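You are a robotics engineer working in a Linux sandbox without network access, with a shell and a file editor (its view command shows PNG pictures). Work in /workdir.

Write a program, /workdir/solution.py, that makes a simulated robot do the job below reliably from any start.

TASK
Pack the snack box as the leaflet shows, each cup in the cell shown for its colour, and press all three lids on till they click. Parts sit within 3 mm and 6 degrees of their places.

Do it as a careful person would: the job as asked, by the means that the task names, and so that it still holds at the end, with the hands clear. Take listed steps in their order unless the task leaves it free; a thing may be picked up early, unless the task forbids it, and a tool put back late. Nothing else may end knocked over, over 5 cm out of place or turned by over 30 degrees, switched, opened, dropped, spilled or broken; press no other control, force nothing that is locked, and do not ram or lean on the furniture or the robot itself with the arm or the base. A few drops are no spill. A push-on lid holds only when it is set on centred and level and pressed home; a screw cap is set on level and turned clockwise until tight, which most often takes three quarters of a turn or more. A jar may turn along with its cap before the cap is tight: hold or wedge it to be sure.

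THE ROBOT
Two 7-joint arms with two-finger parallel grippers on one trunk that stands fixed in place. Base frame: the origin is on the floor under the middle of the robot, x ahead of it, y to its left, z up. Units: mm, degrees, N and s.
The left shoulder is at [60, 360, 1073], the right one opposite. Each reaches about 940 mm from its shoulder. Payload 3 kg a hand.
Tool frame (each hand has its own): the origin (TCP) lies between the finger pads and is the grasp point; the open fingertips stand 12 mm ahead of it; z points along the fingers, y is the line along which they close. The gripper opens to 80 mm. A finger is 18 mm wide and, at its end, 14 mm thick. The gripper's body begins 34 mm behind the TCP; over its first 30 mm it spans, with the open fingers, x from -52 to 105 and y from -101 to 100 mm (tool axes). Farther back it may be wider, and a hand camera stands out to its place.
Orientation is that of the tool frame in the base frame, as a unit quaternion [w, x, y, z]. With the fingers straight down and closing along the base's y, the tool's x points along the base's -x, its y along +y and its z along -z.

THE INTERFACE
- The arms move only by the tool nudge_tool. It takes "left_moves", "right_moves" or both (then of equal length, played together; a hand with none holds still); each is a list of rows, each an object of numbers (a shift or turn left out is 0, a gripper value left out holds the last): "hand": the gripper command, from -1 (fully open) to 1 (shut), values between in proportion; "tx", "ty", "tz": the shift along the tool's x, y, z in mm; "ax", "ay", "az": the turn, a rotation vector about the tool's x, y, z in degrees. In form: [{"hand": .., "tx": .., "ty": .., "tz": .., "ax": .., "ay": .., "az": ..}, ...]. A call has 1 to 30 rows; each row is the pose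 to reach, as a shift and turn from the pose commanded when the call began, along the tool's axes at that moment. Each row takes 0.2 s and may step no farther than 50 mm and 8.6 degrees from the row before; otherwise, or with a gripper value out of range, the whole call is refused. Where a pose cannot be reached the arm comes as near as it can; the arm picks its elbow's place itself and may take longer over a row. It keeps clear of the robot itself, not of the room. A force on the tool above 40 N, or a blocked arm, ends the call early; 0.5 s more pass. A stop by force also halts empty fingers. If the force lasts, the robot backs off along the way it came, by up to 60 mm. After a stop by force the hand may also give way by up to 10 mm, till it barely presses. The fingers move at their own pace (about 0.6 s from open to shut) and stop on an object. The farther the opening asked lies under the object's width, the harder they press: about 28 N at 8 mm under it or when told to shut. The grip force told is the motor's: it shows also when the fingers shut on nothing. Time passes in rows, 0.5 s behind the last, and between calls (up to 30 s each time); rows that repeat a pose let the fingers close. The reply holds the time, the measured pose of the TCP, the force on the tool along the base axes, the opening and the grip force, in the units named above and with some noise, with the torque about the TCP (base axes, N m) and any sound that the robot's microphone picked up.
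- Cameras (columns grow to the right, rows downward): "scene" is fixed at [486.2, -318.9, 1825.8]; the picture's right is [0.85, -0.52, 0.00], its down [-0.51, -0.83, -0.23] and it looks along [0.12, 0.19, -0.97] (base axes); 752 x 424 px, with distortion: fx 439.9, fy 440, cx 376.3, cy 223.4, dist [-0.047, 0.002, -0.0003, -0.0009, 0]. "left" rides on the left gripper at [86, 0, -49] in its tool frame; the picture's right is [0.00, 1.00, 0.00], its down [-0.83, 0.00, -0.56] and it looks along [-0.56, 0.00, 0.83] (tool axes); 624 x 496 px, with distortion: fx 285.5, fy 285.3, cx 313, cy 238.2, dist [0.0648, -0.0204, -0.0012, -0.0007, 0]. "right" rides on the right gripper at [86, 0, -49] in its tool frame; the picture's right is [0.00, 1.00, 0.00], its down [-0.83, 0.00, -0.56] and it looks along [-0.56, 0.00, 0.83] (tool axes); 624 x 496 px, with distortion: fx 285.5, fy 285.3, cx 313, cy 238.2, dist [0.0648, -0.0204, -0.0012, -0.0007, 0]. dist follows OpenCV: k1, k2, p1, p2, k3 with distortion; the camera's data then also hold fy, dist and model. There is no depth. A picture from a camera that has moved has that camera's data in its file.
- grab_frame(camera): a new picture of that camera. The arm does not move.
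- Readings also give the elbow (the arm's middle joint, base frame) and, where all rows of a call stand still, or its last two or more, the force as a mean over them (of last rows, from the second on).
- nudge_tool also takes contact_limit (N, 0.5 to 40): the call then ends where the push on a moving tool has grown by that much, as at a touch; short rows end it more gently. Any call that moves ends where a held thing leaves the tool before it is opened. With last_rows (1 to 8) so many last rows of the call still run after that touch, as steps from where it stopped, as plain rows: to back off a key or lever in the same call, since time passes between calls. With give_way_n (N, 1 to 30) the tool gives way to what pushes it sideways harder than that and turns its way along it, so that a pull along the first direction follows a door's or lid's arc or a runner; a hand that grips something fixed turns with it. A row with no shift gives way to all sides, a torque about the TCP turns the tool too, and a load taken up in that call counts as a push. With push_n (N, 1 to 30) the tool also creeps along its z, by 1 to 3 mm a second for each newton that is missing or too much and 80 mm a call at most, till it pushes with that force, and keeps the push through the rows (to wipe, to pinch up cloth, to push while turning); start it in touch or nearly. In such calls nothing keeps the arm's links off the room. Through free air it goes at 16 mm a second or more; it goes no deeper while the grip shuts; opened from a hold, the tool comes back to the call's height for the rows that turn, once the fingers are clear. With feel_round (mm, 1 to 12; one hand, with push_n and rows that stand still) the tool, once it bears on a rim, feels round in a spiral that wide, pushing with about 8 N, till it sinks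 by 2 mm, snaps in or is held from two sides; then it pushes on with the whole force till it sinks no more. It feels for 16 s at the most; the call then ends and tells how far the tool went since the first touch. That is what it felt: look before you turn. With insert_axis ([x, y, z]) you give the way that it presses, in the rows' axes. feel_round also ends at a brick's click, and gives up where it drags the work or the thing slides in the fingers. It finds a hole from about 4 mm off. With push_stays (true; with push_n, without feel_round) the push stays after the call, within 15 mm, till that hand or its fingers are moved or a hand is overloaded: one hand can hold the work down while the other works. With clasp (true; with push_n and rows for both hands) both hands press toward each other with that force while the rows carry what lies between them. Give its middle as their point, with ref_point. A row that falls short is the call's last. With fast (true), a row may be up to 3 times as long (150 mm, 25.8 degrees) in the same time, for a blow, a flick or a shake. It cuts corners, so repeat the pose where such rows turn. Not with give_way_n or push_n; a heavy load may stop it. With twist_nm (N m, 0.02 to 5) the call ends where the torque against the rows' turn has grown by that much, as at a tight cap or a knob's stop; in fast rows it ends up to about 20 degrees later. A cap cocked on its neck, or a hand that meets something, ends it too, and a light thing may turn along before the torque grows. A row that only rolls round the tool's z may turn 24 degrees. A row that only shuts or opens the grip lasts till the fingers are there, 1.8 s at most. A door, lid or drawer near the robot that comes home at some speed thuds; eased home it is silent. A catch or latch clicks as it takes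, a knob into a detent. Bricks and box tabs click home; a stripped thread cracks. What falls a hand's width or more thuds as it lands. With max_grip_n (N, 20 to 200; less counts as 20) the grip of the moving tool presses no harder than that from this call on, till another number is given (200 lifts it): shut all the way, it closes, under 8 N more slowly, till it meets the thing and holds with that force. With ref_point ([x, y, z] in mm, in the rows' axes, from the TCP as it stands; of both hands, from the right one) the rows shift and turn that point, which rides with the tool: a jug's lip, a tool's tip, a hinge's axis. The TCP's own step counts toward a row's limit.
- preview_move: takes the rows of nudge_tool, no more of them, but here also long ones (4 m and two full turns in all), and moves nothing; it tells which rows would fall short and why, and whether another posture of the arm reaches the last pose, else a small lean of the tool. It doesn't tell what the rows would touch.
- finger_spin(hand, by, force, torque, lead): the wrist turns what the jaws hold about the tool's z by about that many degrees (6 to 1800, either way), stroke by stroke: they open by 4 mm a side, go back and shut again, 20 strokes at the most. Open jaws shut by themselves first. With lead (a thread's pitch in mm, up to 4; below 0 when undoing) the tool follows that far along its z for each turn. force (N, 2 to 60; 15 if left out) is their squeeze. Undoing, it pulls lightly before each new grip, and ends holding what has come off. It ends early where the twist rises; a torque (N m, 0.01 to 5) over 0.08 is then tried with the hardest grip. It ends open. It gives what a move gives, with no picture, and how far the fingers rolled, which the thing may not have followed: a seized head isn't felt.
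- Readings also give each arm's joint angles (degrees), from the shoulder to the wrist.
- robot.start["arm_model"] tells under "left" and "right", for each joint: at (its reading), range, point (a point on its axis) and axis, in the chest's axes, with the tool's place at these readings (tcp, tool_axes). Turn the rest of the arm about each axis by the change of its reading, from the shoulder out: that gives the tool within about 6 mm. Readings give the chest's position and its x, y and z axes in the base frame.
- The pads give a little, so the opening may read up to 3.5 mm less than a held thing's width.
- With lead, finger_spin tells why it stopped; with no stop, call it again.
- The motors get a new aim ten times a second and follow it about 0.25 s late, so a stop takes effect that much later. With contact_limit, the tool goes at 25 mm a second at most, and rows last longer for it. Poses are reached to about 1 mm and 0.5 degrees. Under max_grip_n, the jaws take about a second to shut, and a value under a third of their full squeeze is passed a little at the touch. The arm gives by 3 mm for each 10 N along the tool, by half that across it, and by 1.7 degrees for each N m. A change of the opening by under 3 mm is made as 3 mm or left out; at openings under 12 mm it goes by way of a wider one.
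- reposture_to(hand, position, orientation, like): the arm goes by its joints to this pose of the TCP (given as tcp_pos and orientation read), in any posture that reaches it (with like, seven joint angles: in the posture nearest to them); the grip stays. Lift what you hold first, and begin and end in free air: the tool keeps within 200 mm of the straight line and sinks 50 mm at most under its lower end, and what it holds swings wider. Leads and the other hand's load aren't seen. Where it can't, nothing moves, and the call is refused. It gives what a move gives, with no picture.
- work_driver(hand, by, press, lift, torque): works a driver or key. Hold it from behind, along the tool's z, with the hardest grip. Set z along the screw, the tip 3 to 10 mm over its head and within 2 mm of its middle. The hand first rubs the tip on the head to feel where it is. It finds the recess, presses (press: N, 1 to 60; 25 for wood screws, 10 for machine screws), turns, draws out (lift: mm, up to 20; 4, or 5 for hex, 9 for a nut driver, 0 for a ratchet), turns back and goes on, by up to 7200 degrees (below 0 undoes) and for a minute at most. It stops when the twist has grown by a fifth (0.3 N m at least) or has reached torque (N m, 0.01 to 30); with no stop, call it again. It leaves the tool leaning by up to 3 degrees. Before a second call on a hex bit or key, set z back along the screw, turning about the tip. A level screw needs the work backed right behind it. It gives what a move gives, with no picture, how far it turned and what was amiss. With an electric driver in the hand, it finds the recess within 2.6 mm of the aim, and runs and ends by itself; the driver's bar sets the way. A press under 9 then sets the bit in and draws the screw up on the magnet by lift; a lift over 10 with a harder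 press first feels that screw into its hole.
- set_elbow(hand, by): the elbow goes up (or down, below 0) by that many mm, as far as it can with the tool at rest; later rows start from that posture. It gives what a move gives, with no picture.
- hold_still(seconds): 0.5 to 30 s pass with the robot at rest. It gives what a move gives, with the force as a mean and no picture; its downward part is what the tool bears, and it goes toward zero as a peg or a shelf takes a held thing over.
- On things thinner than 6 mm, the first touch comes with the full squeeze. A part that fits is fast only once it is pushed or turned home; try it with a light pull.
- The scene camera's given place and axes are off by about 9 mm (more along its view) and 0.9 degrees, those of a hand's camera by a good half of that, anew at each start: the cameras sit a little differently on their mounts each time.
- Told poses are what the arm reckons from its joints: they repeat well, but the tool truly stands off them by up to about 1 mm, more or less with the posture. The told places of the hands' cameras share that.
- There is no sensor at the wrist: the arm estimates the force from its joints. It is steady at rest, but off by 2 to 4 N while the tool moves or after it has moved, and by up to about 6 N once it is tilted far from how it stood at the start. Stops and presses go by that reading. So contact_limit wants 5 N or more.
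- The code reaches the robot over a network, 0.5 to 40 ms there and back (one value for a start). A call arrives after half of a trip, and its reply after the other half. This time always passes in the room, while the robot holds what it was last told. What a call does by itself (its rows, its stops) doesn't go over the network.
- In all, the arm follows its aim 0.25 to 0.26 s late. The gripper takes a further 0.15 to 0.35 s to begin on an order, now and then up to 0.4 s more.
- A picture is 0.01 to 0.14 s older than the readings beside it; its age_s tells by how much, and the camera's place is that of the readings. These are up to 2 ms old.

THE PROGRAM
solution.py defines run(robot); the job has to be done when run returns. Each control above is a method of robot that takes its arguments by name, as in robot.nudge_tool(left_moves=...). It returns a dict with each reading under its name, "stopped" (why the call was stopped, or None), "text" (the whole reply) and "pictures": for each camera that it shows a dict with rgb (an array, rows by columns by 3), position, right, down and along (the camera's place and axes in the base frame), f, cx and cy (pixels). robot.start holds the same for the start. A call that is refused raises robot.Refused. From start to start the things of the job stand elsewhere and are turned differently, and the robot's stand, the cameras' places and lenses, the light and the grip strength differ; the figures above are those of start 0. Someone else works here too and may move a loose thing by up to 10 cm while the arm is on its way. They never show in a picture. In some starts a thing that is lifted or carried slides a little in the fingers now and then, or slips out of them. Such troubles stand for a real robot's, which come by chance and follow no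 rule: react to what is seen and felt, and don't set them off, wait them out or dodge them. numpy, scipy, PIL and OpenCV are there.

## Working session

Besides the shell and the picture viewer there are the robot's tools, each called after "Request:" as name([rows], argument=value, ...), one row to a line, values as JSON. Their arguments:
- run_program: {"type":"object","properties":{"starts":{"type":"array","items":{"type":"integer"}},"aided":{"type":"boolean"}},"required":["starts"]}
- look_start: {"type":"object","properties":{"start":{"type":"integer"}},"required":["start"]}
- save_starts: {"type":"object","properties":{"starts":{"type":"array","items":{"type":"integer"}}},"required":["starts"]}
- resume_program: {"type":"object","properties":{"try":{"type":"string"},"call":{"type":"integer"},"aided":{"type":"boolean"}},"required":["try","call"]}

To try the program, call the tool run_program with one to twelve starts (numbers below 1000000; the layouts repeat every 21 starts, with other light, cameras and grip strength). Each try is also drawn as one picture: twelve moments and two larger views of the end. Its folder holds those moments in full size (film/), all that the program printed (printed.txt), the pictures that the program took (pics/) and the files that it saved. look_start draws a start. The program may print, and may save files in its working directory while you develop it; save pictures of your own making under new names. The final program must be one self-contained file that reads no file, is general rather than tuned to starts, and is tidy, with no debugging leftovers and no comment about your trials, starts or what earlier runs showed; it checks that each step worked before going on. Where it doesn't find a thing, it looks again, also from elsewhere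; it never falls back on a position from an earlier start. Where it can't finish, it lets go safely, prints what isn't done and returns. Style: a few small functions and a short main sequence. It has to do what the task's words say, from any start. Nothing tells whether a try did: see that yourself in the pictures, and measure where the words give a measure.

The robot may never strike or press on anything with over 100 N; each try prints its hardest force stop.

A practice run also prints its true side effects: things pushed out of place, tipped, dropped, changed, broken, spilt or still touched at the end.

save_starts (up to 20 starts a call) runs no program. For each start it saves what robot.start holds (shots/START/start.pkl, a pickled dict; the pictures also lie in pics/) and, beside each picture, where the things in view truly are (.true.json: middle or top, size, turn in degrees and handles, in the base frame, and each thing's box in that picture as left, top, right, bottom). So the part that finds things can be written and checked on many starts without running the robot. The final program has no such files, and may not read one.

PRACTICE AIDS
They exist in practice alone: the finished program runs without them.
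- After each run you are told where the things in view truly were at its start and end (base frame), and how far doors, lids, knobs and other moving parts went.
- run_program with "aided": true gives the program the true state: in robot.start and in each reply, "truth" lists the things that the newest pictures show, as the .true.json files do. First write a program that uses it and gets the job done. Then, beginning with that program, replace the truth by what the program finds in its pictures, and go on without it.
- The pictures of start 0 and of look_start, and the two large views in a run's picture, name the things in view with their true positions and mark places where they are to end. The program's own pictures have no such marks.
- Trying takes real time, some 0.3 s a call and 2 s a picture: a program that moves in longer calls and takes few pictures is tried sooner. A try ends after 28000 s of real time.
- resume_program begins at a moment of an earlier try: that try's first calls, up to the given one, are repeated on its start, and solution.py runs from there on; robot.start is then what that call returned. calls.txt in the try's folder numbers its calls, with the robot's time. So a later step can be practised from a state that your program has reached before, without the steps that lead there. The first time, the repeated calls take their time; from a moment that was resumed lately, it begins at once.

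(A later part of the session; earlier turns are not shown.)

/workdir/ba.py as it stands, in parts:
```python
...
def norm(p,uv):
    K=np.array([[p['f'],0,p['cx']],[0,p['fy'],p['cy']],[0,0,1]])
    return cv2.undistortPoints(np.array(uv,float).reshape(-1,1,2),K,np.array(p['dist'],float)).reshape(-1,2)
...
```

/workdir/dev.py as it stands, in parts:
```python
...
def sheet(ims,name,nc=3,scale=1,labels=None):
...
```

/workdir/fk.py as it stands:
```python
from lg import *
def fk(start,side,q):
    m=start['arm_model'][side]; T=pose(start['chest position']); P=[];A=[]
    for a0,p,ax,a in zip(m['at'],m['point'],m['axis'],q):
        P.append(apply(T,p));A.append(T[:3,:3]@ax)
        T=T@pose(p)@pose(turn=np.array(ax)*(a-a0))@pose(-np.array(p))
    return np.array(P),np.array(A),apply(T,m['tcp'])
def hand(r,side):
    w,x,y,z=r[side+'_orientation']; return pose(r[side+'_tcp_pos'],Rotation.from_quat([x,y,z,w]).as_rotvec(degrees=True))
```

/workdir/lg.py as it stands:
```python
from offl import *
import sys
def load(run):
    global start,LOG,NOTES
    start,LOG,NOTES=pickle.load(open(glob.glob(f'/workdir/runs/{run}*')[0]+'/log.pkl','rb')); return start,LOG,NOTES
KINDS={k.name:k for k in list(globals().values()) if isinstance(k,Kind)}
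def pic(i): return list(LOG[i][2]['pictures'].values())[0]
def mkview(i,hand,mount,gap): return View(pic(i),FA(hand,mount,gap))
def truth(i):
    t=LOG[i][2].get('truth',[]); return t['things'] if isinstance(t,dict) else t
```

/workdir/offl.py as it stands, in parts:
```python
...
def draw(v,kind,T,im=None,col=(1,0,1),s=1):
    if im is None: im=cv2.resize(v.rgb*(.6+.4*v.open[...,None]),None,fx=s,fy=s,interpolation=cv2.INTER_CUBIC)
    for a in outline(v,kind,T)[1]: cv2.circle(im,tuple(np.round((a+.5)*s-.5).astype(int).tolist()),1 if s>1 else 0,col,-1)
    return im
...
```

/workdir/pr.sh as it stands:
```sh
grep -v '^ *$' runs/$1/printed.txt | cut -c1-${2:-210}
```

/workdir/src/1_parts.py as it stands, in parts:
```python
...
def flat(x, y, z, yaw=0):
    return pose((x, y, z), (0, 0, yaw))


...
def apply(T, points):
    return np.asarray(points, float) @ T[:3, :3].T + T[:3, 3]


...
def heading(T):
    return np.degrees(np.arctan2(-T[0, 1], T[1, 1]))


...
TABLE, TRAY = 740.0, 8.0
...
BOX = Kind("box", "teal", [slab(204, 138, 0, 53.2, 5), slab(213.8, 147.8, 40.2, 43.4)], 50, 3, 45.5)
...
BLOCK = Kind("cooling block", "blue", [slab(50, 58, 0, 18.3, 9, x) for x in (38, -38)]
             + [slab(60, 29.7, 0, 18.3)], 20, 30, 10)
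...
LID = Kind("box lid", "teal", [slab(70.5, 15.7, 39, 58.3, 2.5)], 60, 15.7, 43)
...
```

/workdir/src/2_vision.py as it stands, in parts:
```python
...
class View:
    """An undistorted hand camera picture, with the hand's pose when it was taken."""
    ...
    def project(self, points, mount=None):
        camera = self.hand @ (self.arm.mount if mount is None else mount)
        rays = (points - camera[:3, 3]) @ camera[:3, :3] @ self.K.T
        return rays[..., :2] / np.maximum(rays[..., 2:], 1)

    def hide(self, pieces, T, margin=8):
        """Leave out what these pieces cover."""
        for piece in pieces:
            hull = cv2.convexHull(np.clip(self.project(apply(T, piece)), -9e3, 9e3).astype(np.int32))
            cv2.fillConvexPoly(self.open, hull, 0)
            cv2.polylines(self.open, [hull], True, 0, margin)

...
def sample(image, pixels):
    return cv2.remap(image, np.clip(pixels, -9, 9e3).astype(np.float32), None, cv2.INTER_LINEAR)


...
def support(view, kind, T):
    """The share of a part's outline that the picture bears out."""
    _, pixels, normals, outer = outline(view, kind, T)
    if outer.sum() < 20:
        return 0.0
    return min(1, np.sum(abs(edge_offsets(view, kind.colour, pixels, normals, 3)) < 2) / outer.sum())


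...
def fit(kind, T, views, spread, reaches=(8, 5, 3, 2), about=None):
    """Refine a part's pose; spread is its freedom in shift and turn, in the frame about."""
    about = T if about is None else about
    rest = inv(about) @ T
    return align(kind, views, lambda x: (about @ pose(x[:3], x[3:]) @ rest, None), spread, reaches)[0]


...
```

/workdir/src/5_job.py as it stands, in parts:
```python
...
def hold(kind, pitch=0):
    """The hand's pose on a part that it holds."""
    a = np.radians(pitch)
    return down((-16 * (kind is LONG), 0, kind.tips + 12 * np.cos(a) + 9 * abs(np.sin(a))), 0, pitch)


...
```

```bash
cd /workdir && for a in "4 box lid" "6 hummus" "13 long"; do set -- $a; sh pr.sh 010_start$1 | grep -B3 -A3 "TROUBLE $2.*no longer" | grep -v -e grasp -e ' box box' | cut -c1-200; echo; done; for s in 9 17; do sh pr.sh 010_start$s 2000 | grep loose | tail -1 | grep -o "([^()]*divider', '[^']*')" | tr '\n' ' '; sh pr.sh 010_start$s | grep 'locate long'; done; python3 - <<'E'
from fk import *
np.set_printoptions(precision=0)
for run,side,idx in (('010_start0','right',(298,300,303,304,305)),('010_start18','left',(130,133,135,137,138,139)),('010_start12','right',(247,))):
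    start,LOG,NOTES=load(run)
    for i in idx:
        r=LOG[i][2]; T=hand(r,side); print(run,i,T[:3,3],'z',T[:3,2]*100,'h',round(heading(T)),np.array(r[side+'_joint angles']),np.array(r[side+'_elbow']))
E
```

```text
[449] n130 found box (638.2,77.5,740.0) y-71.9 t0.0 sup [0.78] | true-est [-0.2 -0.5  0. ] y-72.0 t0
[451] n131 locate box lid (725.9,352.2,747.9) y-92.3 t0.6 sup [0.6] off [-0.8  1.4 -0.1 -0.1  0.2  0.2] | true-est [-0.6 -0.1  0.1] y-92.0 t0
[458] n132 search box lid (724.5,351.4,740.0) y-0.0 t0.0 sup [0.0, 0.0, 0.0] | true-est [0.5 0.6 8. ] y-92.0 t0
TROUBLE box lid the box lid is no longer where it was
[460] n133 locate box lid (725.8,352.3,747.6) y-92.4 t1.3 sup [0.95] off [ 0.4  0.2 -0.1  0.   0.2 -0.1] | true-est [-0.1 -0.2  0.5] y-92.0 t0
[462] n134 pick box lid (726.4,352.0,746.9) y-92.4 t1.5 sup [0.9, 1.0] | true-est [-0.7  0.5  1.1] y-92.0 t0

[355] n101 locate hummus pot (703.4,-351.7,750.1) y-0.0 t2.2 sup [1.0] off [-0.4  1.7  0.7  1.7  0.5  0. ] | true-est [ 1.  -0.7 -2.1] y-115.0 t0
[357] n102 pick hummus pot (703.4,-351.4,750.0) y-0.1 t2.6 sup [1.0, 0.0] | true-est [-58.    6.2  -2. ] y-114.0 t0
TROUBLE hummus pot the hummus pot is no longer where it was
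[359] n103 locate hummus pot (703.4,-351.7,750.1) y-0.0 t2.2 sup [0.0] off [ 0.  0.  0. -0. -0.  0.] | true-est [-58.    6.3  -2.1] y-114.0 t0
[366] n104 search hummus pot (703.4,-351.7,740.0) y-0.0 t0.0 sup [0.0, 0.0, 0.0] | true-est [-57.4   5.7   8. ] y-114.0 t0
TROUBLE hummus pot the hummus pot is no longer where it was
[368] n105 locate hummus pot (644.1,-346.2,750.8) y-0.0 t1.1 sup [1.0] off [-1.1  0.   1.5  1.2  1.6 -0. ] | true-est [ 1.5  0.3 -2.8] y-114.0 t0
[370] n106 pick hummus pot (645.2,-345.3,748.3) y-0.0 t0.9 sup [1.0, 1.0] | true-est [ 1.1 -0.5 -0.3] y-114.0 t0

[200] n50 after cooling block (729.3,-3.5,743.3) y89.0 t0.1 sup [0.78] off [-0.2 -0.1 -0.7 -0.   0.1 -0.4] | true-est [-0.3 -0.5  0.7] y179.0 t0
[202] n51 locate long divider (539.3,163.5,747.9) y-90.2 t0.8 sup [0.39] off [-6.9 -2.   0.  -0.   0.   0.9] | true-est [ 141.9 -387.6    0.4] y2.0 t0
[209] n52 search long divider (541.1,156.5,740.0) y-0.0 t0.0 sup [0.15, 0.0, 0.0] | true-est [ 139.9 -380.5    8.2] y2.0 t0
TROUBLE long divider the long divider is no longer where it was
[215] n54 found box (662.2,-3.1,740.0) y-0.1 t0.0 sup [0.99] | true-est [ 0.8 -0.9  0. ] y0.0 t0
[217] n55 locate long divider (681.9,-222.9,747.6) y1.9 t0.4 sup [1.0] off [1.6 1.3 0.1 0.  0.1 0.5] | true-est [-0.9 -1.   0.7] y2.0 t0

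('long divider', '(624.8,-202.3,748.0) y-0.2 t4.0') ('short divider', '(559.9,-284.8,748.4) y-0.0 t0.5') ('short divider', '(559.9,-244.5,748.0) y-0.1 t0.5') [208] n55 locate long divider (623.3,-203.2,747.9) y-0.0 t4.0 sup [0.86] off [-1.5 -0.8  0.   0.   0.   0.2] | true-est [-23.1  -0.9   0.4] y0.0 t0
('long divider', '(571.9,-171.8,748.0) y3.7 t0.4') ('short divider', '(596.6,-251.0,748.7) y3.6 t0.2') ('short divider', '(594.0,-211.0,748.7) y3.6 t0.2') ('long divider', '(695.7,-163.4,747.4) y3.2 t2.4') [206] n55 locate long divider (692.4,-161.7,747.5) y3.5 t2.4 sup [0.69] off [-3.2  1.8  0.  -0.   0.   0.3] | true-est [-60.5  -5.7   0.7] y3.0 t0Traceback (most recent call last):
  File "<stdin>", line 6, in <module>
  File "/workdir/fk.py", line 9, in hand
    w,x,y,z=r[side+'_orientation']; return pose(r[side+'_tcp_pos'],Rotation.from_quat([x,y,z,w]).as_rotvec(degrees=True))
            ~^^^^^^^^^^^^^^^^^^^^^
KeyError: 'right_orientation'
```

```bash
cd /workdir && python3 - <<'E'
from fk import *
ims=[];lab=[]
for run,ns in (('010_start9',(55,56)),('010_start17',(55,56))):
    start,LOG,NOTES=load(run)
    for n in ns:
        what,name,T,vs=NOTES[n]; v=mkview(*vs[-1]); ims.append(u8(draw(v,KINDS[name],T)*1.2)); lab.append(f'{run} {n} {what}')
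start,LOG,NOTES=load('010_start15')
for n in (22,23):
    what,name,T,vs=NOTES[n]; v=mkview(*vs[-1]); ims.append(u8(draw(v,KINDS[name],T)*1.2)); lab.append(f'15 {n} {what}')
sheet(ims,'a.jpg',3,1,lab)
E
```

```text
(no output)
```

View /workdir/tmp/a.jpg

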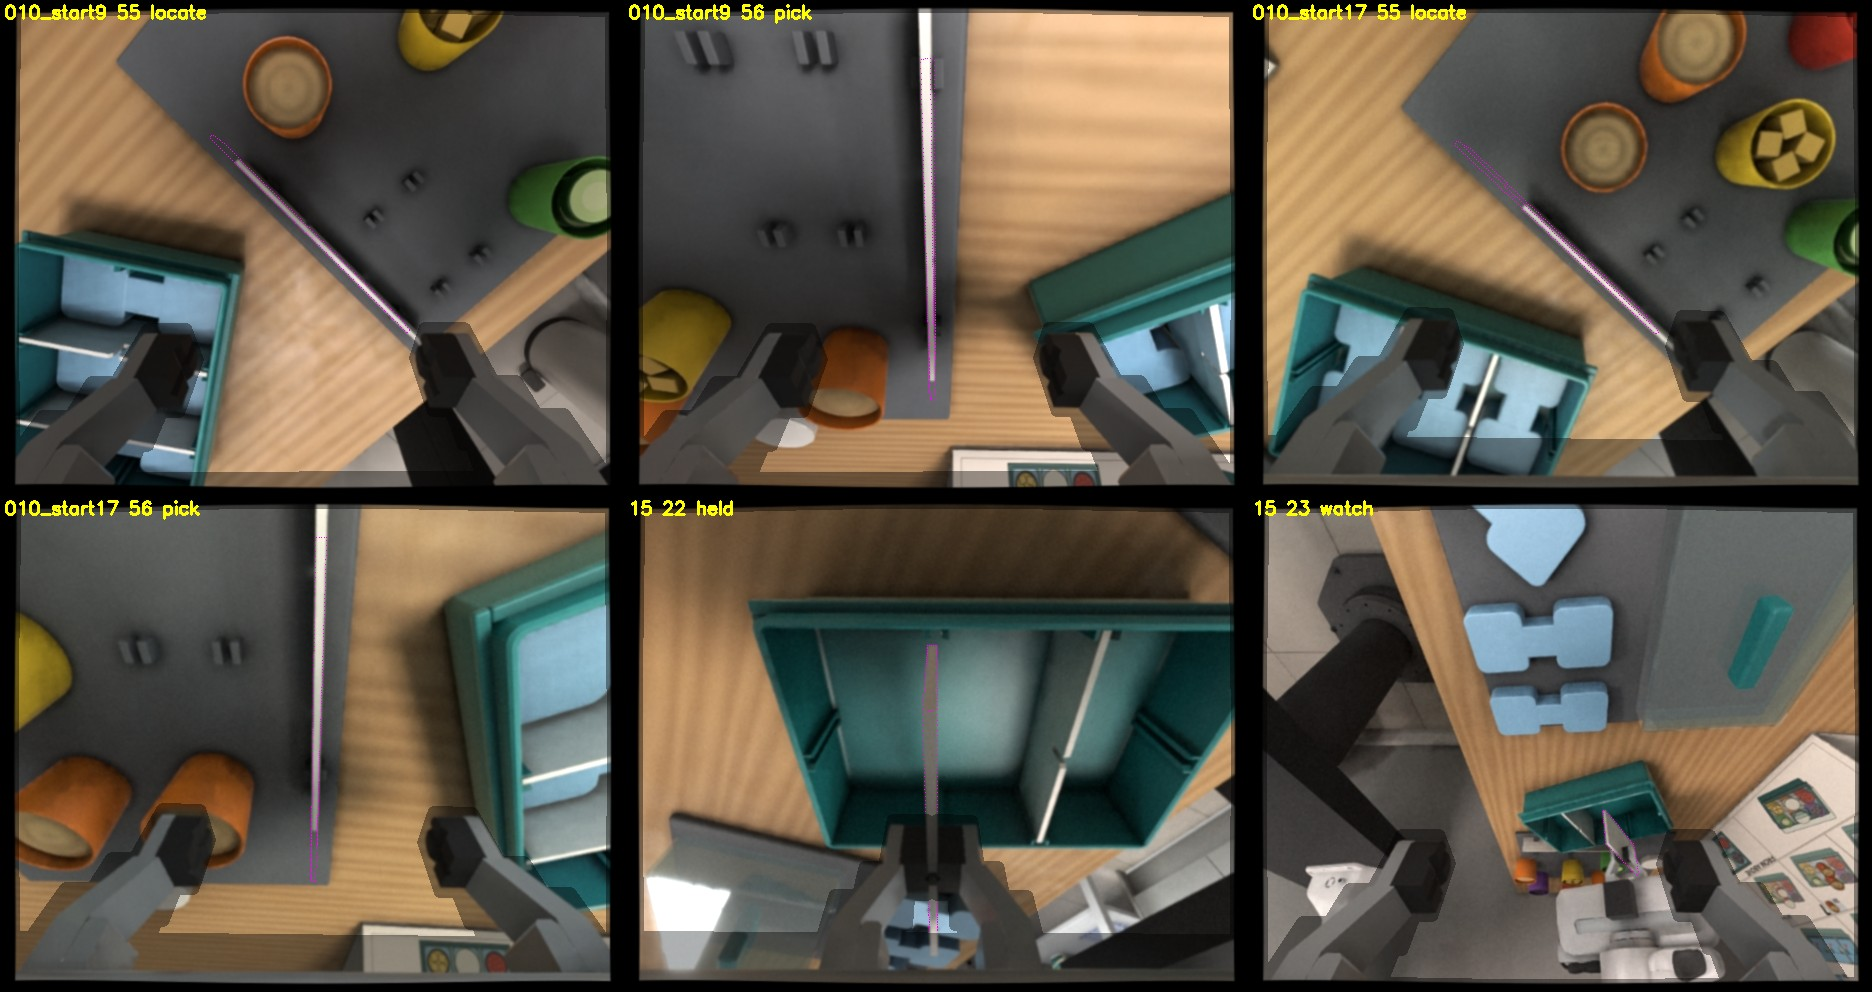

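```bash
cd /workdir && python3 - <<'E'
from fk import *
np.set_printoptions(precision=0)
for run,side,idx in (('010_start0','right',range(296,306)),('010_start18','left',range(131,140)),('010_start12','right',(247,))):
    start,LOG,NOTES=load(run)
    for i in idx:
        r=LOG[i][2]
        if LOG[i][0]=='grab_frame' or side+'_moves' not in LOG[i][1]: continue
        T=hand(r,side); print(run,i,T[:3,3],'z',T[:3,2]*100,'h',round(heading(T)),np.array(r[side+'_joint angles']),np.array(r[side+'_elbow']))
E
for s in 0 3 4 6 7 8 9 12 13 15 17 18; do echo -n "$s: "; sh pr.sh 010_start$s | grep -e 'short by' -e ' after ' | awk '/short by/{gsub(/[\[\]]/," "); printf "%s ",$6} /after/{printf "%s; ",substr($4,1,3)}'; echo; done | cut -c1-250
```

```text
010_start0 296 [713. -55. 860.] z [  -0.    1. -100.] h 39 [ 21.  44.   6.  84.  -4.  52. -12.] [ 319. -254. 1241.]
010_start0 297 [680. -29. 908.] z [ 46. -32. -83.] h 145 [ 28.  34.   6.  98. -52.  46. -76.] [ 273. -238. 1288.]
010_start0 299 [ 530. -322.  897.] z [ 22. -35. -91.] h 122 [ 10.   4.  -3. 146. -49.  29. -72.] [ 161. -347. 1383.]
010_start0 301 [ 543. -346.  855.] z [-22.  -6. -97.] h 19 [  7.  16.  -5. 131.  -2.  46. -15.] [ 226. -346. 1354.]
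010_start0 303 [ 543. -346.  855.] z [-22.  -6. -97.] h 19 [  7.  16.  -5. 131.  -2.  46. -15.] [ 226. -346. 1354.]
010_start0 304 [ 536. -343.  815.] z [ 32.  -2. -95.] h 19 [ 12.  19. -10. 151.  -8.  -9. -10.] [ 238. -338. 1346.]
010_start0 305 [ 537. -342.  810.] z [ 17.  28. -95.] h 82 [-61.  33.  49. 144. -37.  10. -64.] [ 221. -518. 1309.]
010_start18 131 [533.  44. 808.] z [  -0.   -0. -100.] h -53 [ 18.  29.  14. 122. -14.  30.  -9.] [ 267.  269. 1309.]
010_start18 132 [533.  44. 853.] z [  -0.   -0. -100.] h -53 [ 17.  24.  16. 123. -11.  34. -11.] [ 244.  280. 1331.]
010_start18 133 [533.  44. 853.] z [  -0.   -0. -100.] h -53 [ 17.  24.  16. 123. -11.  34. -11.] [ 244.  280. 1331.]
010_start18 134 [533.  44. 853.] z [  -0.   -0. -100.] h -53 [ 17.  24.  16. 123. -11.  34. -11.] [ 244.  280. 1331.]
010_start18 135 [503.  55. 876.] z [ 50.  -4. -87.] h 175 [ 16.  15.  15. 135. -84.  16. -76.] [ 208.  296. 1357.]
010_start18 136 [499.  56. 878.] z [ 52. -23. -83.] h 156 [  13.   17.   14.  132. -116.    6.  -64.] [ 218.  303. 1353.]
010_start18 138 [470. 148. 881.] z [ -2. -50. -86.] h 87 [ -23.   34.   40.  116. -163.  -33.  -97.] [ 291.  403. 1300.]
010_start18 139 [469. 149. 880.] z [ -2. -50. -86.] h 86 [ -24.   34.   40.  116. -163.  -33.  -98.] [ 292.  404. 1299.]
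010_start12 247 [518. 115. 906.] z [  3. -43. -90.] h 94 [ 59.  41. -11.  81. -11.  76. -40.] [ 213. -137. 1256.]
0: -44.8 -48. 0. sho; -0.3 sho; -0.1 coo; -0.5 coo; -0.4 coo; -25.7 -25.3 -27.1 -27.3 -25.4 -25. -27.9 lon; -17.1 -17.4 -17.4 -18.3 -17.1 0.3 oli; -6.1 che; -0.7 cuc; -22.1 -22.8 -23.1 -23.1 -4.2 pep; -9.3 -8.5 -9.7 -8.7 -9.7 0.1 hum; -14.4 -15.8 0.7
3: 0. sho; 0.1 sho; 0.6 coo; 0.3 coo; -0.2 coo; -0.1 lon; -0.7 oli; 0.6 che; 0. cuc; -0.3 pep; -0.9 hum; 0.2 hum; -0.5 dip; 0. dip; -0.3 box; 
4: -0.3 sho; -0.7 sho; -0.1 coo; 0.7 coo; 0.2 coo; 0.1 lon; 0.2 oli; -0.2 che; -0.1 cuc; -0.3 pep; 0.2 hum; -0.7 hum; -0.3 dip; 0.2 dip; -0.1 box; 
6: -0.2 sho; -45.8 -48.3 -0.9 sho; -0.3 coo; 0.2 coo; 0. coo; -23.6 -4.3 lon; 0.3 oli; -0.4 che; 0.1 cuc; -0.1 pep; -0.4 hum; 0.1 hum; -0.4 dip; 1. dip; -0.4 box; 
7: 0.3 sho; -0.3 sho; 0.2 coo; -0.4 coo; -0.4 coo; -0.4 lon; -0.1 oli; -0.4 che; 0.2 hum; 0.3 hum; -0.3 dip; 0.1 dip; 0.5 box; 
8: -0.1 sho; -9.7 -9.5 -9.4 -9.5 -9.2 -9.5 -9.6 sho; -0.1 coo; -0.4 coo; 0.3 coo; -0.2 lon; 0.5 oli; 0.4 che; 0.5 cuc; 0.3 pep; 0.4 hum; -0.1 hum; -0.5 dip; -0.1 dip; 0. box; 
9: -0.4 sho; 0.1 sho; -0.4 coo; -0.2 coo; -0. coo; -28. -23.9 -19.7 -19.6 -19.6 -19.2 -19.9 lon; -22.4 -22.9 -22.7 -22.8 -22. -5. oli; 0.4 che; -0.3 cuc; -17.3 -17.8 -17. -15.7 -17.4 -18. 1.3 pep; -9.7 -9.5 -10.3 -8.2 -9.1 0.6 hum; -14.6 -14.9 -13.1 
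12: -0.4 sho; 0.3 sho; 0.2 coo; -0.4 coo; -0.1 coo; -0.4 lon; 0.3 114.6, oli; 0.4 che; -1.9 cuc; 0. pep; -0.2 hum; -0.2 hum; 0.5 dip; -0.5 dip; -0.2 box; 
13: -0.4 sho; 0.1 coo; 0. coo; 0.1 coo; -2.3 lon; -1.6 oli; 0.5 che; -0.8 cuc; -1.7 pep; -1.5 hum; -1.9 hum; -1.8 dip; 0.6 dip; 0.5 box; 
15: -0.4 sho; -47.6 -48.5 -48. -45.7 -37.1 -30.8 -33.1 sho; 0.2 coo; -25.4 -25.1 -25.2 -25.3 -25.2 -25.2 -25.4 coo; -29.1 -26.7 -20. -20.6 -22. -21.3 -19.9 lon; 45.3, 46.2, -8.3 -8. -8.3 -6.5 che; 0. cuc; -46.9 -46.2 -47.3 -46.8 -46.5 -46.1 -47.4 hum
17: -0.3 sho; -0.1 sho; 0.1 coo; 0.2 coo; -0.3 coo; -18.1 -18.1 -18.5 -32. -18.3 -17.7 -18.4 lon; -0.2 oli; -10.8 -10.5 -12.3 -11. -12. -9.9 -13.3 che; -0.6 cuc; 0.3 pep; 0.2 hum; 0.1 hum; -1.9 dip; 0.6 dip; -14.4 -14.5 -14.4 -14.3 -14.3 -13.9 -14.8 
18: 0.2 sho; 0.4 sho; 0. coo; 148.0, 149.0, 150.4, 152.2, 155.8, 156.5, 158.2, 159.9, 163.6, 163.9, 166.9, 169.2, 172.1, 173.8, 175.1, 179.6, 183.2, 184.3, 189.0, 193.1, 200.5, 200.1, 205.0, 209.4, 196.6, 170.8, 147.2, 156.2, 166.1, 174.5, 180.1, 199
```

```bash
cd /workdir && cat > ev.py <<'E'
# true offsets of each part in the box frame at each 'after' note, and the estimate
from fk import *
np.set_printoptions(precision=1)
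for run in sys.argv[1:]:
    start,LOG,NOTES=load(run); out=[]; box=None
    for n,(what,name,T,vs) in enumerate(NOTES):
        if name=='box': box=T
        if what!='after' or not KINDS[name].round: continue
        th=truth(vs[0][0]); b=[t for t in th if t['name']=='snack box'][0]
        t=min([t for t in th if t['name']==name],key=lambda t:norm(t['centre']-T[:3,3]))
        B=flat(*b['centre'][:2],TABLE,heading(box)); d=apply(inv(B),t['centre'])[:2]; e=(inv(box)@T)[:2,3]
        slot=np.array([66.3*round(d[0]/66),33.3*np.sign(d[1])])
        out.append(f"{name[:3]} {norm(d-slot):.1f}/{norm(e-slot):.1f}")
    print(run,' '.join(out))
E
python3 ev.py 010_start{0,3,4,6,7,8,9,12,13,17}; sh pr.sh 010_start0 | grep -A22 'pick dip' | grep -v -e held -e watch -e slide -e locate -e grasp | cut -c1-160 | head -24
```

```text
010_start0 oli 2.7/2.7 che 3.1/2.2 cuc 2.2/1.5 pep 2.0/2.6 hum 3.4/3.3 hum 3.4/3.8 dip 3.3/3.6 dip 4.2/4.3
010_start3 oli 1.2/0.6 che 0.6/0.3 cuc 1.1/1.7 pep 1.4/1.0 hum 0.7/1.2 hum 1.2/1.1 dip 2.8/3.7 dip 2.5/2.6
010_start4 oli 0.6/1.2 che 0.8/0.6 cuc 1.1/1.7 pep 2.4/2.2 hum 0.9/0.6 hum 0.6/1.0 dip 2.3/1.6 dip 0.6/1.0
010_start6 oli 0.5/0.3 che 1.2/0.2 cuc 0.5/0.4 pep 1.8/0.7 hum 0.3/0.7 hum 1.9/1.3 dip 1.7/2.0 dip 0.8/1.7
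010_start7 oli 0.7/0.4 che 1.4/1.4 hum 0.3/0.2 hum 1.1/1.1 dip 0.3/0.6 dip 2.5/2.3
010_start8 oli 1.5/1.1 che 0.1/1.1 cuc 0.8/1.0 pep 2.7/2.4 hum 1.4/1.7 hum 1.5/1.6 dip 2.1/2.7 dip 2.3/1.6
010_start9 oli 4.2/4.5 che 1.5/2.6 cuc 2.2/0.6 pep 7.2/6.5 hum 3.5/3.5 hum 5.6/5.6 dip 3.5/3.5 dip 6.4/7.0
010_start12 oli 1.7/2.0 che 0.2/0.5 cuc 0.2/0.1 pep 1.3/1.0 hum 1.4/0.7 hum 0.1/0.1 dip 2.3/1.4 dip 1.0/0.9
010_start13 oli 4.0/4.3 che 1.3/0.8 cuc 0.9/0.8 pep 0.9/2.1 hum 4.0/4.5 hum 1.1/1.4 dip 2.0/1.7 dip 1.3/1.3
010_start17 oli 0.2/0.7 che 6.8/7.5 cuc 1.2/1.7 pep 2.7/2.1 hum 2.5/3.3 hum 0.2/1.3 dip 2.5/3.7 dip 2.3/4.0
[442] n118 pick dip lid (846.3,-351.2,747.8) y-0.0 t0.7 sup [1.0, 1.0] | true-est [-0.2  0.2  0.2] y-91.0 t0
   [442] right t668.2 {} [846.3, -352.0, 817.6] F [1.9, -0.9, 1.4] open 73.6 0.1 stops so far: 1
   [443] right t669.6 {} [846.5, -351.4, 785.4] F [0.2, -1.8, 2.2] open 73.6 0.0 stops so far: 1
   [444] right t671.2 {'contact_limit': 7} [845.9, -351.2, 762.0] F [3.4, -0.1, 1.5] open 73.6 0.0 stops so far: 1
   [445] right t672.8 {} [845.9, -351.2, 762.0] F [3.0, 0.0, 1.2] open 57.1 24.3 stops so far: 1
   [447] right t674.2 {} [845.6, -350.8, 836.1] F [0.1, 1.6, 0.5] open 57.1 23.3 stops so far: 1
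   [448] right t678.5 {} [653.2, 22.8, 835.3] F [0.8, -1.9, 2.0] open 57.1 23.3 stops so far: 1
   [449] right t679.4 {} [653.5, 22.5, 829.5] F [0.5, -2.9, 2.1] open 57.1 24.0 stops so far: 1
[452] n122 box box (647.7,-13.9,740.0) y-6.5 t0.0 sup [0.59] off [ 0.1 -0.4  0.   0.  -0.  -1. ] | true-est [-0.7  0.9  0. ] y174.0 t0
   [452] right t680.5 {} [653.2, 22.3, 824.7] F [2.0, -1.9, 1.6] open 57.1 23.7 stops so far: 1
   [453] right t681.6 {'contact_limit': 7} [653.9, 22.6, 818.7] F [1.1, -2.5, 6.8] open 57.1 23.2 stops so far: 1
[454] short by [-1.1 -0.4 -2.7  0.3  0.1  0.2]
   [455] right t683.6 {} [653.9, 22.6, 818.9] F [1.2, -1.8, 1.5] open 67.0 0.0 stops so far: 1
   [456] right t685.2 {} [653.1, 22.3, 860.3] F [1.8, 0.3, -0.9] open 67.0 0.0 stops so far: 1
   [457] right t686.9 {} [653.1, 22.3, 860.3] F [1.8, 0.3, -0.9] open 0.0 21.0 stops so far: 1
   [458] right t688.0 {} [652.5, 21.9, 836.8] F [1.5, 1.7, 1.4] open 0.0 21.4 stops so far: 1
   [459] right t691.8 {'contact_limit': 5} [652.7, 22.1, 824.6] F [1.9, -0.2, 2.0] open 0.0 21.4 heard: snap / stops so far: 1 / stopped in row 16 (right hand) 
[460] press 10 True 0.6000000289164973
[460] press 14 True 0.6000000289164973
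--
[470] n126 pick dip lid (845.1,-434.1,747.8) y-0.0 t0.4 sup [1.0, 1.0] | true-est [-0.   0.1  0.2] y-91.0 t0
   [470] right t710.5 {} [845.9, -434.1, 818.5] F [2.1, -2.6, 1.1] open 73.6 0.0 stops so far: 1
   [471] right t711.8 {} [845.3, -434.0, 786.1] F [1.9, 1.0, 2.6] open 73.6 0.1 stops so far: 1
   [472] right t713.5 {'contact_limit': 7} [845.0, -433.9, 762.3] F [1.8, 0.9, 3.1] open 73.6 0.1 stops so far: 1
```

```bash
cd /workdir && python3 - <<'E'
from fk import *
ims=[];lab=[]
def ortho(v,box,pl):
    return u8(sample(v.rgb,v.project(apply(box,pl)))*2.2)
for run,n in (('010_start15',22),('010_start0',14),('010_start6',22)):
    start,LOG,NOTES=load(run)
    while not (NOTES[n][0]=='held' and NOTES[n][3][0][1][2,3]>822): n+=1
    what,name,T,vs=NOTES[n]; v=View.__new__(View); v=mkview(*vs[-1])
    p=pic(vs[-1][0]); 
    b=[t for t in truth(vs[0][0]) if t['name']=='snack box'][0]
    box=[N[2] for N in NOTES[:n] if N[1]=='box' and N[0] in('found','calib','box')][-1]
    ims.append(u8(cv2.resize(v.rgb[80:180,260:370]*2,None,fx=4,fy=4,interpolation=cv2.INTER_CUBIC))); lab.append(run)
    for sx in (1,-1):
        u,w=np.meshgrid(np.arange(-22,22,.2),np.arange(60,-20,-.2))
        im=ortho(v,box,np.dstack([0*u+sx*96.5,u,w])).copy()
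        for z in range(0,60,10): cv2.line(im,(0,(60-z)*5),(12,(60-z)*5),(255,255,0)); cv2.putText(im,str(z),(14,(60-z)*5+4),0,.4,(255,255,0))
        for y in range(-10,11,5): cv2.line(im,((y+22)*5,390),((y+22)*5,400),(255,255,0))
        if sx==1: a=im
    ims.append(np.hstack([a,im])); lab.append('')
sheet([ims[k] for k in (0,2,4,1,3,5)],'a.jpg',3,1,[lab[k] for k in (0,2,4,1,3,5)])
E
```

```text
(no output)
```

View /workdir/tmp/a.jpg

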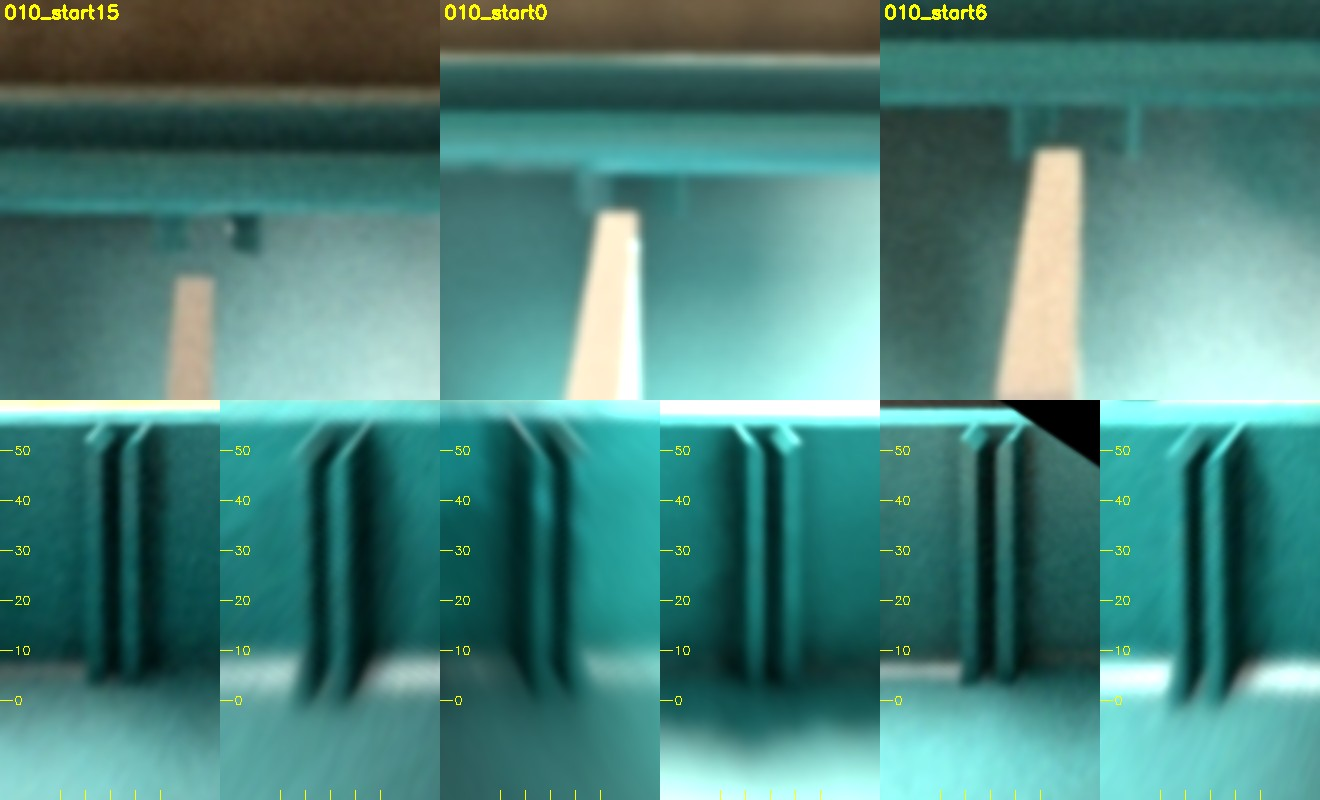

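```bash
cd /workdir && cat > hov.py <<'E'
from fk import *
import copy
np.set_printoptions(precision=1)
rows=[]
for run in sys.argv[1:]:
    start,LOG,NOTES=load(run); box=None; pick=None
    for n,(what,name,T,vs) in enumerate(NOTES):
        if name=='box' and (what in('found','calib') or n+1<len(NOTES) and NOTES[n+1][0]=='after'): box=T
        if what!='held': continue
        i,H,mount,g=vs[0]; kind=KINDS[name]
        if H[2,3]<822 and NOTES[n-1][0]=='pick' or NOTES[n-1][0]=='pick': ref=(vs[0],T); continue
        if NOTES[n-1][0]!='held': continue
        th=truth(i); b=[t for t in th if t['name']=='snack box']; c=[t for t in th if t['name'].endswith(name)]
        if not b or not c: continue
        t=min(c,key=lambda t:norm(t['centre']-H[:3,3]))
        pitch=round(np.degrees(np.arcsin(H[2,0]))/5)*5
        rows.append(dict(run=run,n=n,name=name,box=box,H=H,view=(pic(i),H,mount,g),ref=(pic(ref[0][0]),)+ref[0][1:],t=t,b=b[0],pitch=pitch,watch=(pic(NOTES[n+1][3][0][0]),)+NOTES[n+1][3][0][1:] if NOTES[n+1][0]=='watch' else None,ref_t=min([t for t in truth(ref[0][0]) if t['name'].endswith(name)],key=lambda t:norm(t['centre']-ref[0][1][:3,3]))))
pickle.dump(rows,open('tmp/hov.pkl','wb')); print(len(rows))
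E
python3 hov.py 010_start{0,3,4,6,7,8,9,12,13,15,17,18}
cat > hov2.py <<'E'
from fk import *
np.set_printoptions(precision=1)
rows=pickle.load(open('tmp/hov.pkl','rb'))
def V(a): return View(a[0],FA(*a[1:]))
res={}
for r in rows:
    kind=KINDS[r['name']]; H=r['H']
    if kind is LID: continue
    held=inv(hold(kind,r['pitch'])); v=V(r['view']); v.hide(kind.pieces,H@held,14)
    hb=fit(BOX,r['box'],[v],(2,2,0,0,0,.5),(8,5,3,2,2))
    R=H[:3,:3]; true=(np.array(r['t']['centre'])-r['b']['centre'])@R
    nom=apply(H@held,(0,0,kind.height/2))
    e1=(nom-apply(r['box'],(0,0,27)))@R-true; e2=(nom-apply(hb,(0,0,27)))@R-true
    if abs(e1[0])>5: continue
    res.setdefault('div' if kind.width<5 else 'blk' if kind is BLOCK else 'cup',[]).append(np.r_[e1[:2],e2[:2]])
    if kind.width<5: print(r['run'][4:],r['n'],r['name'][:3],e1,e2,round(heading(hb)-heading(r['box']),1),round(support(v,BOX,hb),2),end=' | \n'[:3+len(res['div'])%2*0+(len(res['div'])%2==0)])
for k,a in res.items(): a=np.array(a); print('\n',k,len(a),'mean',a.mean(0),'rms',np.sqrt((a**2).mean(0)).round(2).tolist(),'max',abs(a).max(0))
E
python3 hov2.py
```

```text
176
start0 14 sho [ 0.6  0.6 -0.3] [ 0.3  0.5 -0.3] -0.1 0.99 | start0 22 sho [-0.1 -0.9 -0.3] [-0.2 -0.4 -0.3] -0.0 0.98 | 
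start0 58 lon [-1.5 -0.5 -0.4] [-0.9 -0.2 -0.4] -0.0 0.98 | start3 10 sho [-0.3  0.5  0.4] [0.2 0.6 0.4] 0.0 0.96 | 
start3 18 sho [ 0.1  0.2 -0.7] [ 0.2  0.1 -0.7] -0.1 0.99 | start3 54 lon [-0.5 -1.2 -1. ] [-0.2 -0.4 -1. ] 0.2 0.97 | 
start4 10 sho [-1.4 -0.1 -1.1] [-1.4 -0.1 -1.1] 0.0 1 | start4 18 sho [-2.  -0.1 -0.4] [-1.3 -0.1 -0.4] -0.1 1.0 | 
start4 60 lon [-0.1 -0.7 -0. ] [-0.4 -0.7 -0. ] 0.0 0.98 | start6 14 sho [-0.2  0.7 -1. ] [ 0.   0.4 -1. ] -0.2 0.91 | 
start6 22 sho [ 0.5  0.6 -0.9] [ 0.6 -0.2 -0.9] -0.1 0.96 | start6 62 lon [-2.  -0.6 -6.5] [-1.8 -0.9 -6.5] -0.1 0.93 | 
start7 14 sho [-0.6 -0.6 -0.2] [-0.2 -0.9 -0.2] -0.0 0.89 | start7 22 sho [0.3 0.5 0.1] [-0.4  0.3  0.1] 0.2 0.99 | 
start7 58 lon [ 0.3 -1.1 -1. ] [ 0.6 -0.6 -1. ] 0.1 0.9 | start8 14 sho [ 0.1  0.9 -0. ] [-0.6  0.7  0. ] -0.0 0.98 | 
start8 22 sho [ -0.5   0.1 -10.6] [ -0.4   0.4 -10.6] 0.1 0.92 | start8 58 lon [-1.7 -1.5  0. ] [-1.1 -0.5  0. ] -0.0 1.0 | 
start9 14 sho [ 0.3  0.4 -0.1] [ 0.2  0.7 -0.1] -0.1 0.98 | start9 22 sho [-0.3  0.2 -0.5] [ 0.   0.3 -0.5] -0.0 1.0 | 
start12 11 sho [-0.3 -0.2 -1. ] [-0.4 -0.1 -1. ] -0.1 1.0 | start12 19 sho [-0.1 -0.7 -0.9] [ 0.2 -0.3 -0.9] -0.1 0.99 | 
start12 57 lon [0.7 0.1 0.9] [ 0.7 -0.5  0.9] 0.0 0.99 | start13 16 sho [0.  0.  0.2] [-0.9  0.6  0.2] -0.1 0.85 | 
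start13 58 lon [-0.1 -1.2 -0.4] [ 0.1 -0.6 -0.4] 0.1 0.95 | start15 14 sho [-0.3  0.1  0.1] [ 0.  -0.2  0.1] -0.1 0.99 | 
start15 22 sho [ 0.9  1.3 -1.2] [ 0.1  0.7 -1.2] -0.1 0.99 | start17 14 sho [-0.3  0.2 -1.1] [-0.2 -0.7 -1.1] 0.0 0.75 | 
start17 22 sho [ 1.1  0.2 -0.4] [ 0.3  0.5 -0.4] -0.0 0.9 | start18 10 sho [-0.7  0.5 -0.5] [-0.6 -0.1 -0.5] 0.0 0.99 | 
start18 18 sho [ 0.4  0.1 -0.3] [-0.3  0.1 -0.3] -0.1 1.0 | start18 56 lon [-0.6 -0.1 -2. ] [ 0.2  0.3 -2. ] -0.3 0.86 | 

 div 32 mean [-0.3 -0.1 -0.2 -0. ] rms [0.81, 0.67, 0.63, 0.49] max [2.  1.5 1.8 0.9]

 blk 34 mean [-0.3  0.   0.1  0.1] rms [0.68, 0.56, 0.77, 0.64] max [1.6 1.7 2.3 2.1]

 cup 93 mean [-0.2 -0.2  0.1 -0.3] rms [0.82, 0.64, 0.74, 0.63] max [2.4 2.1 2.3 2.1]
```

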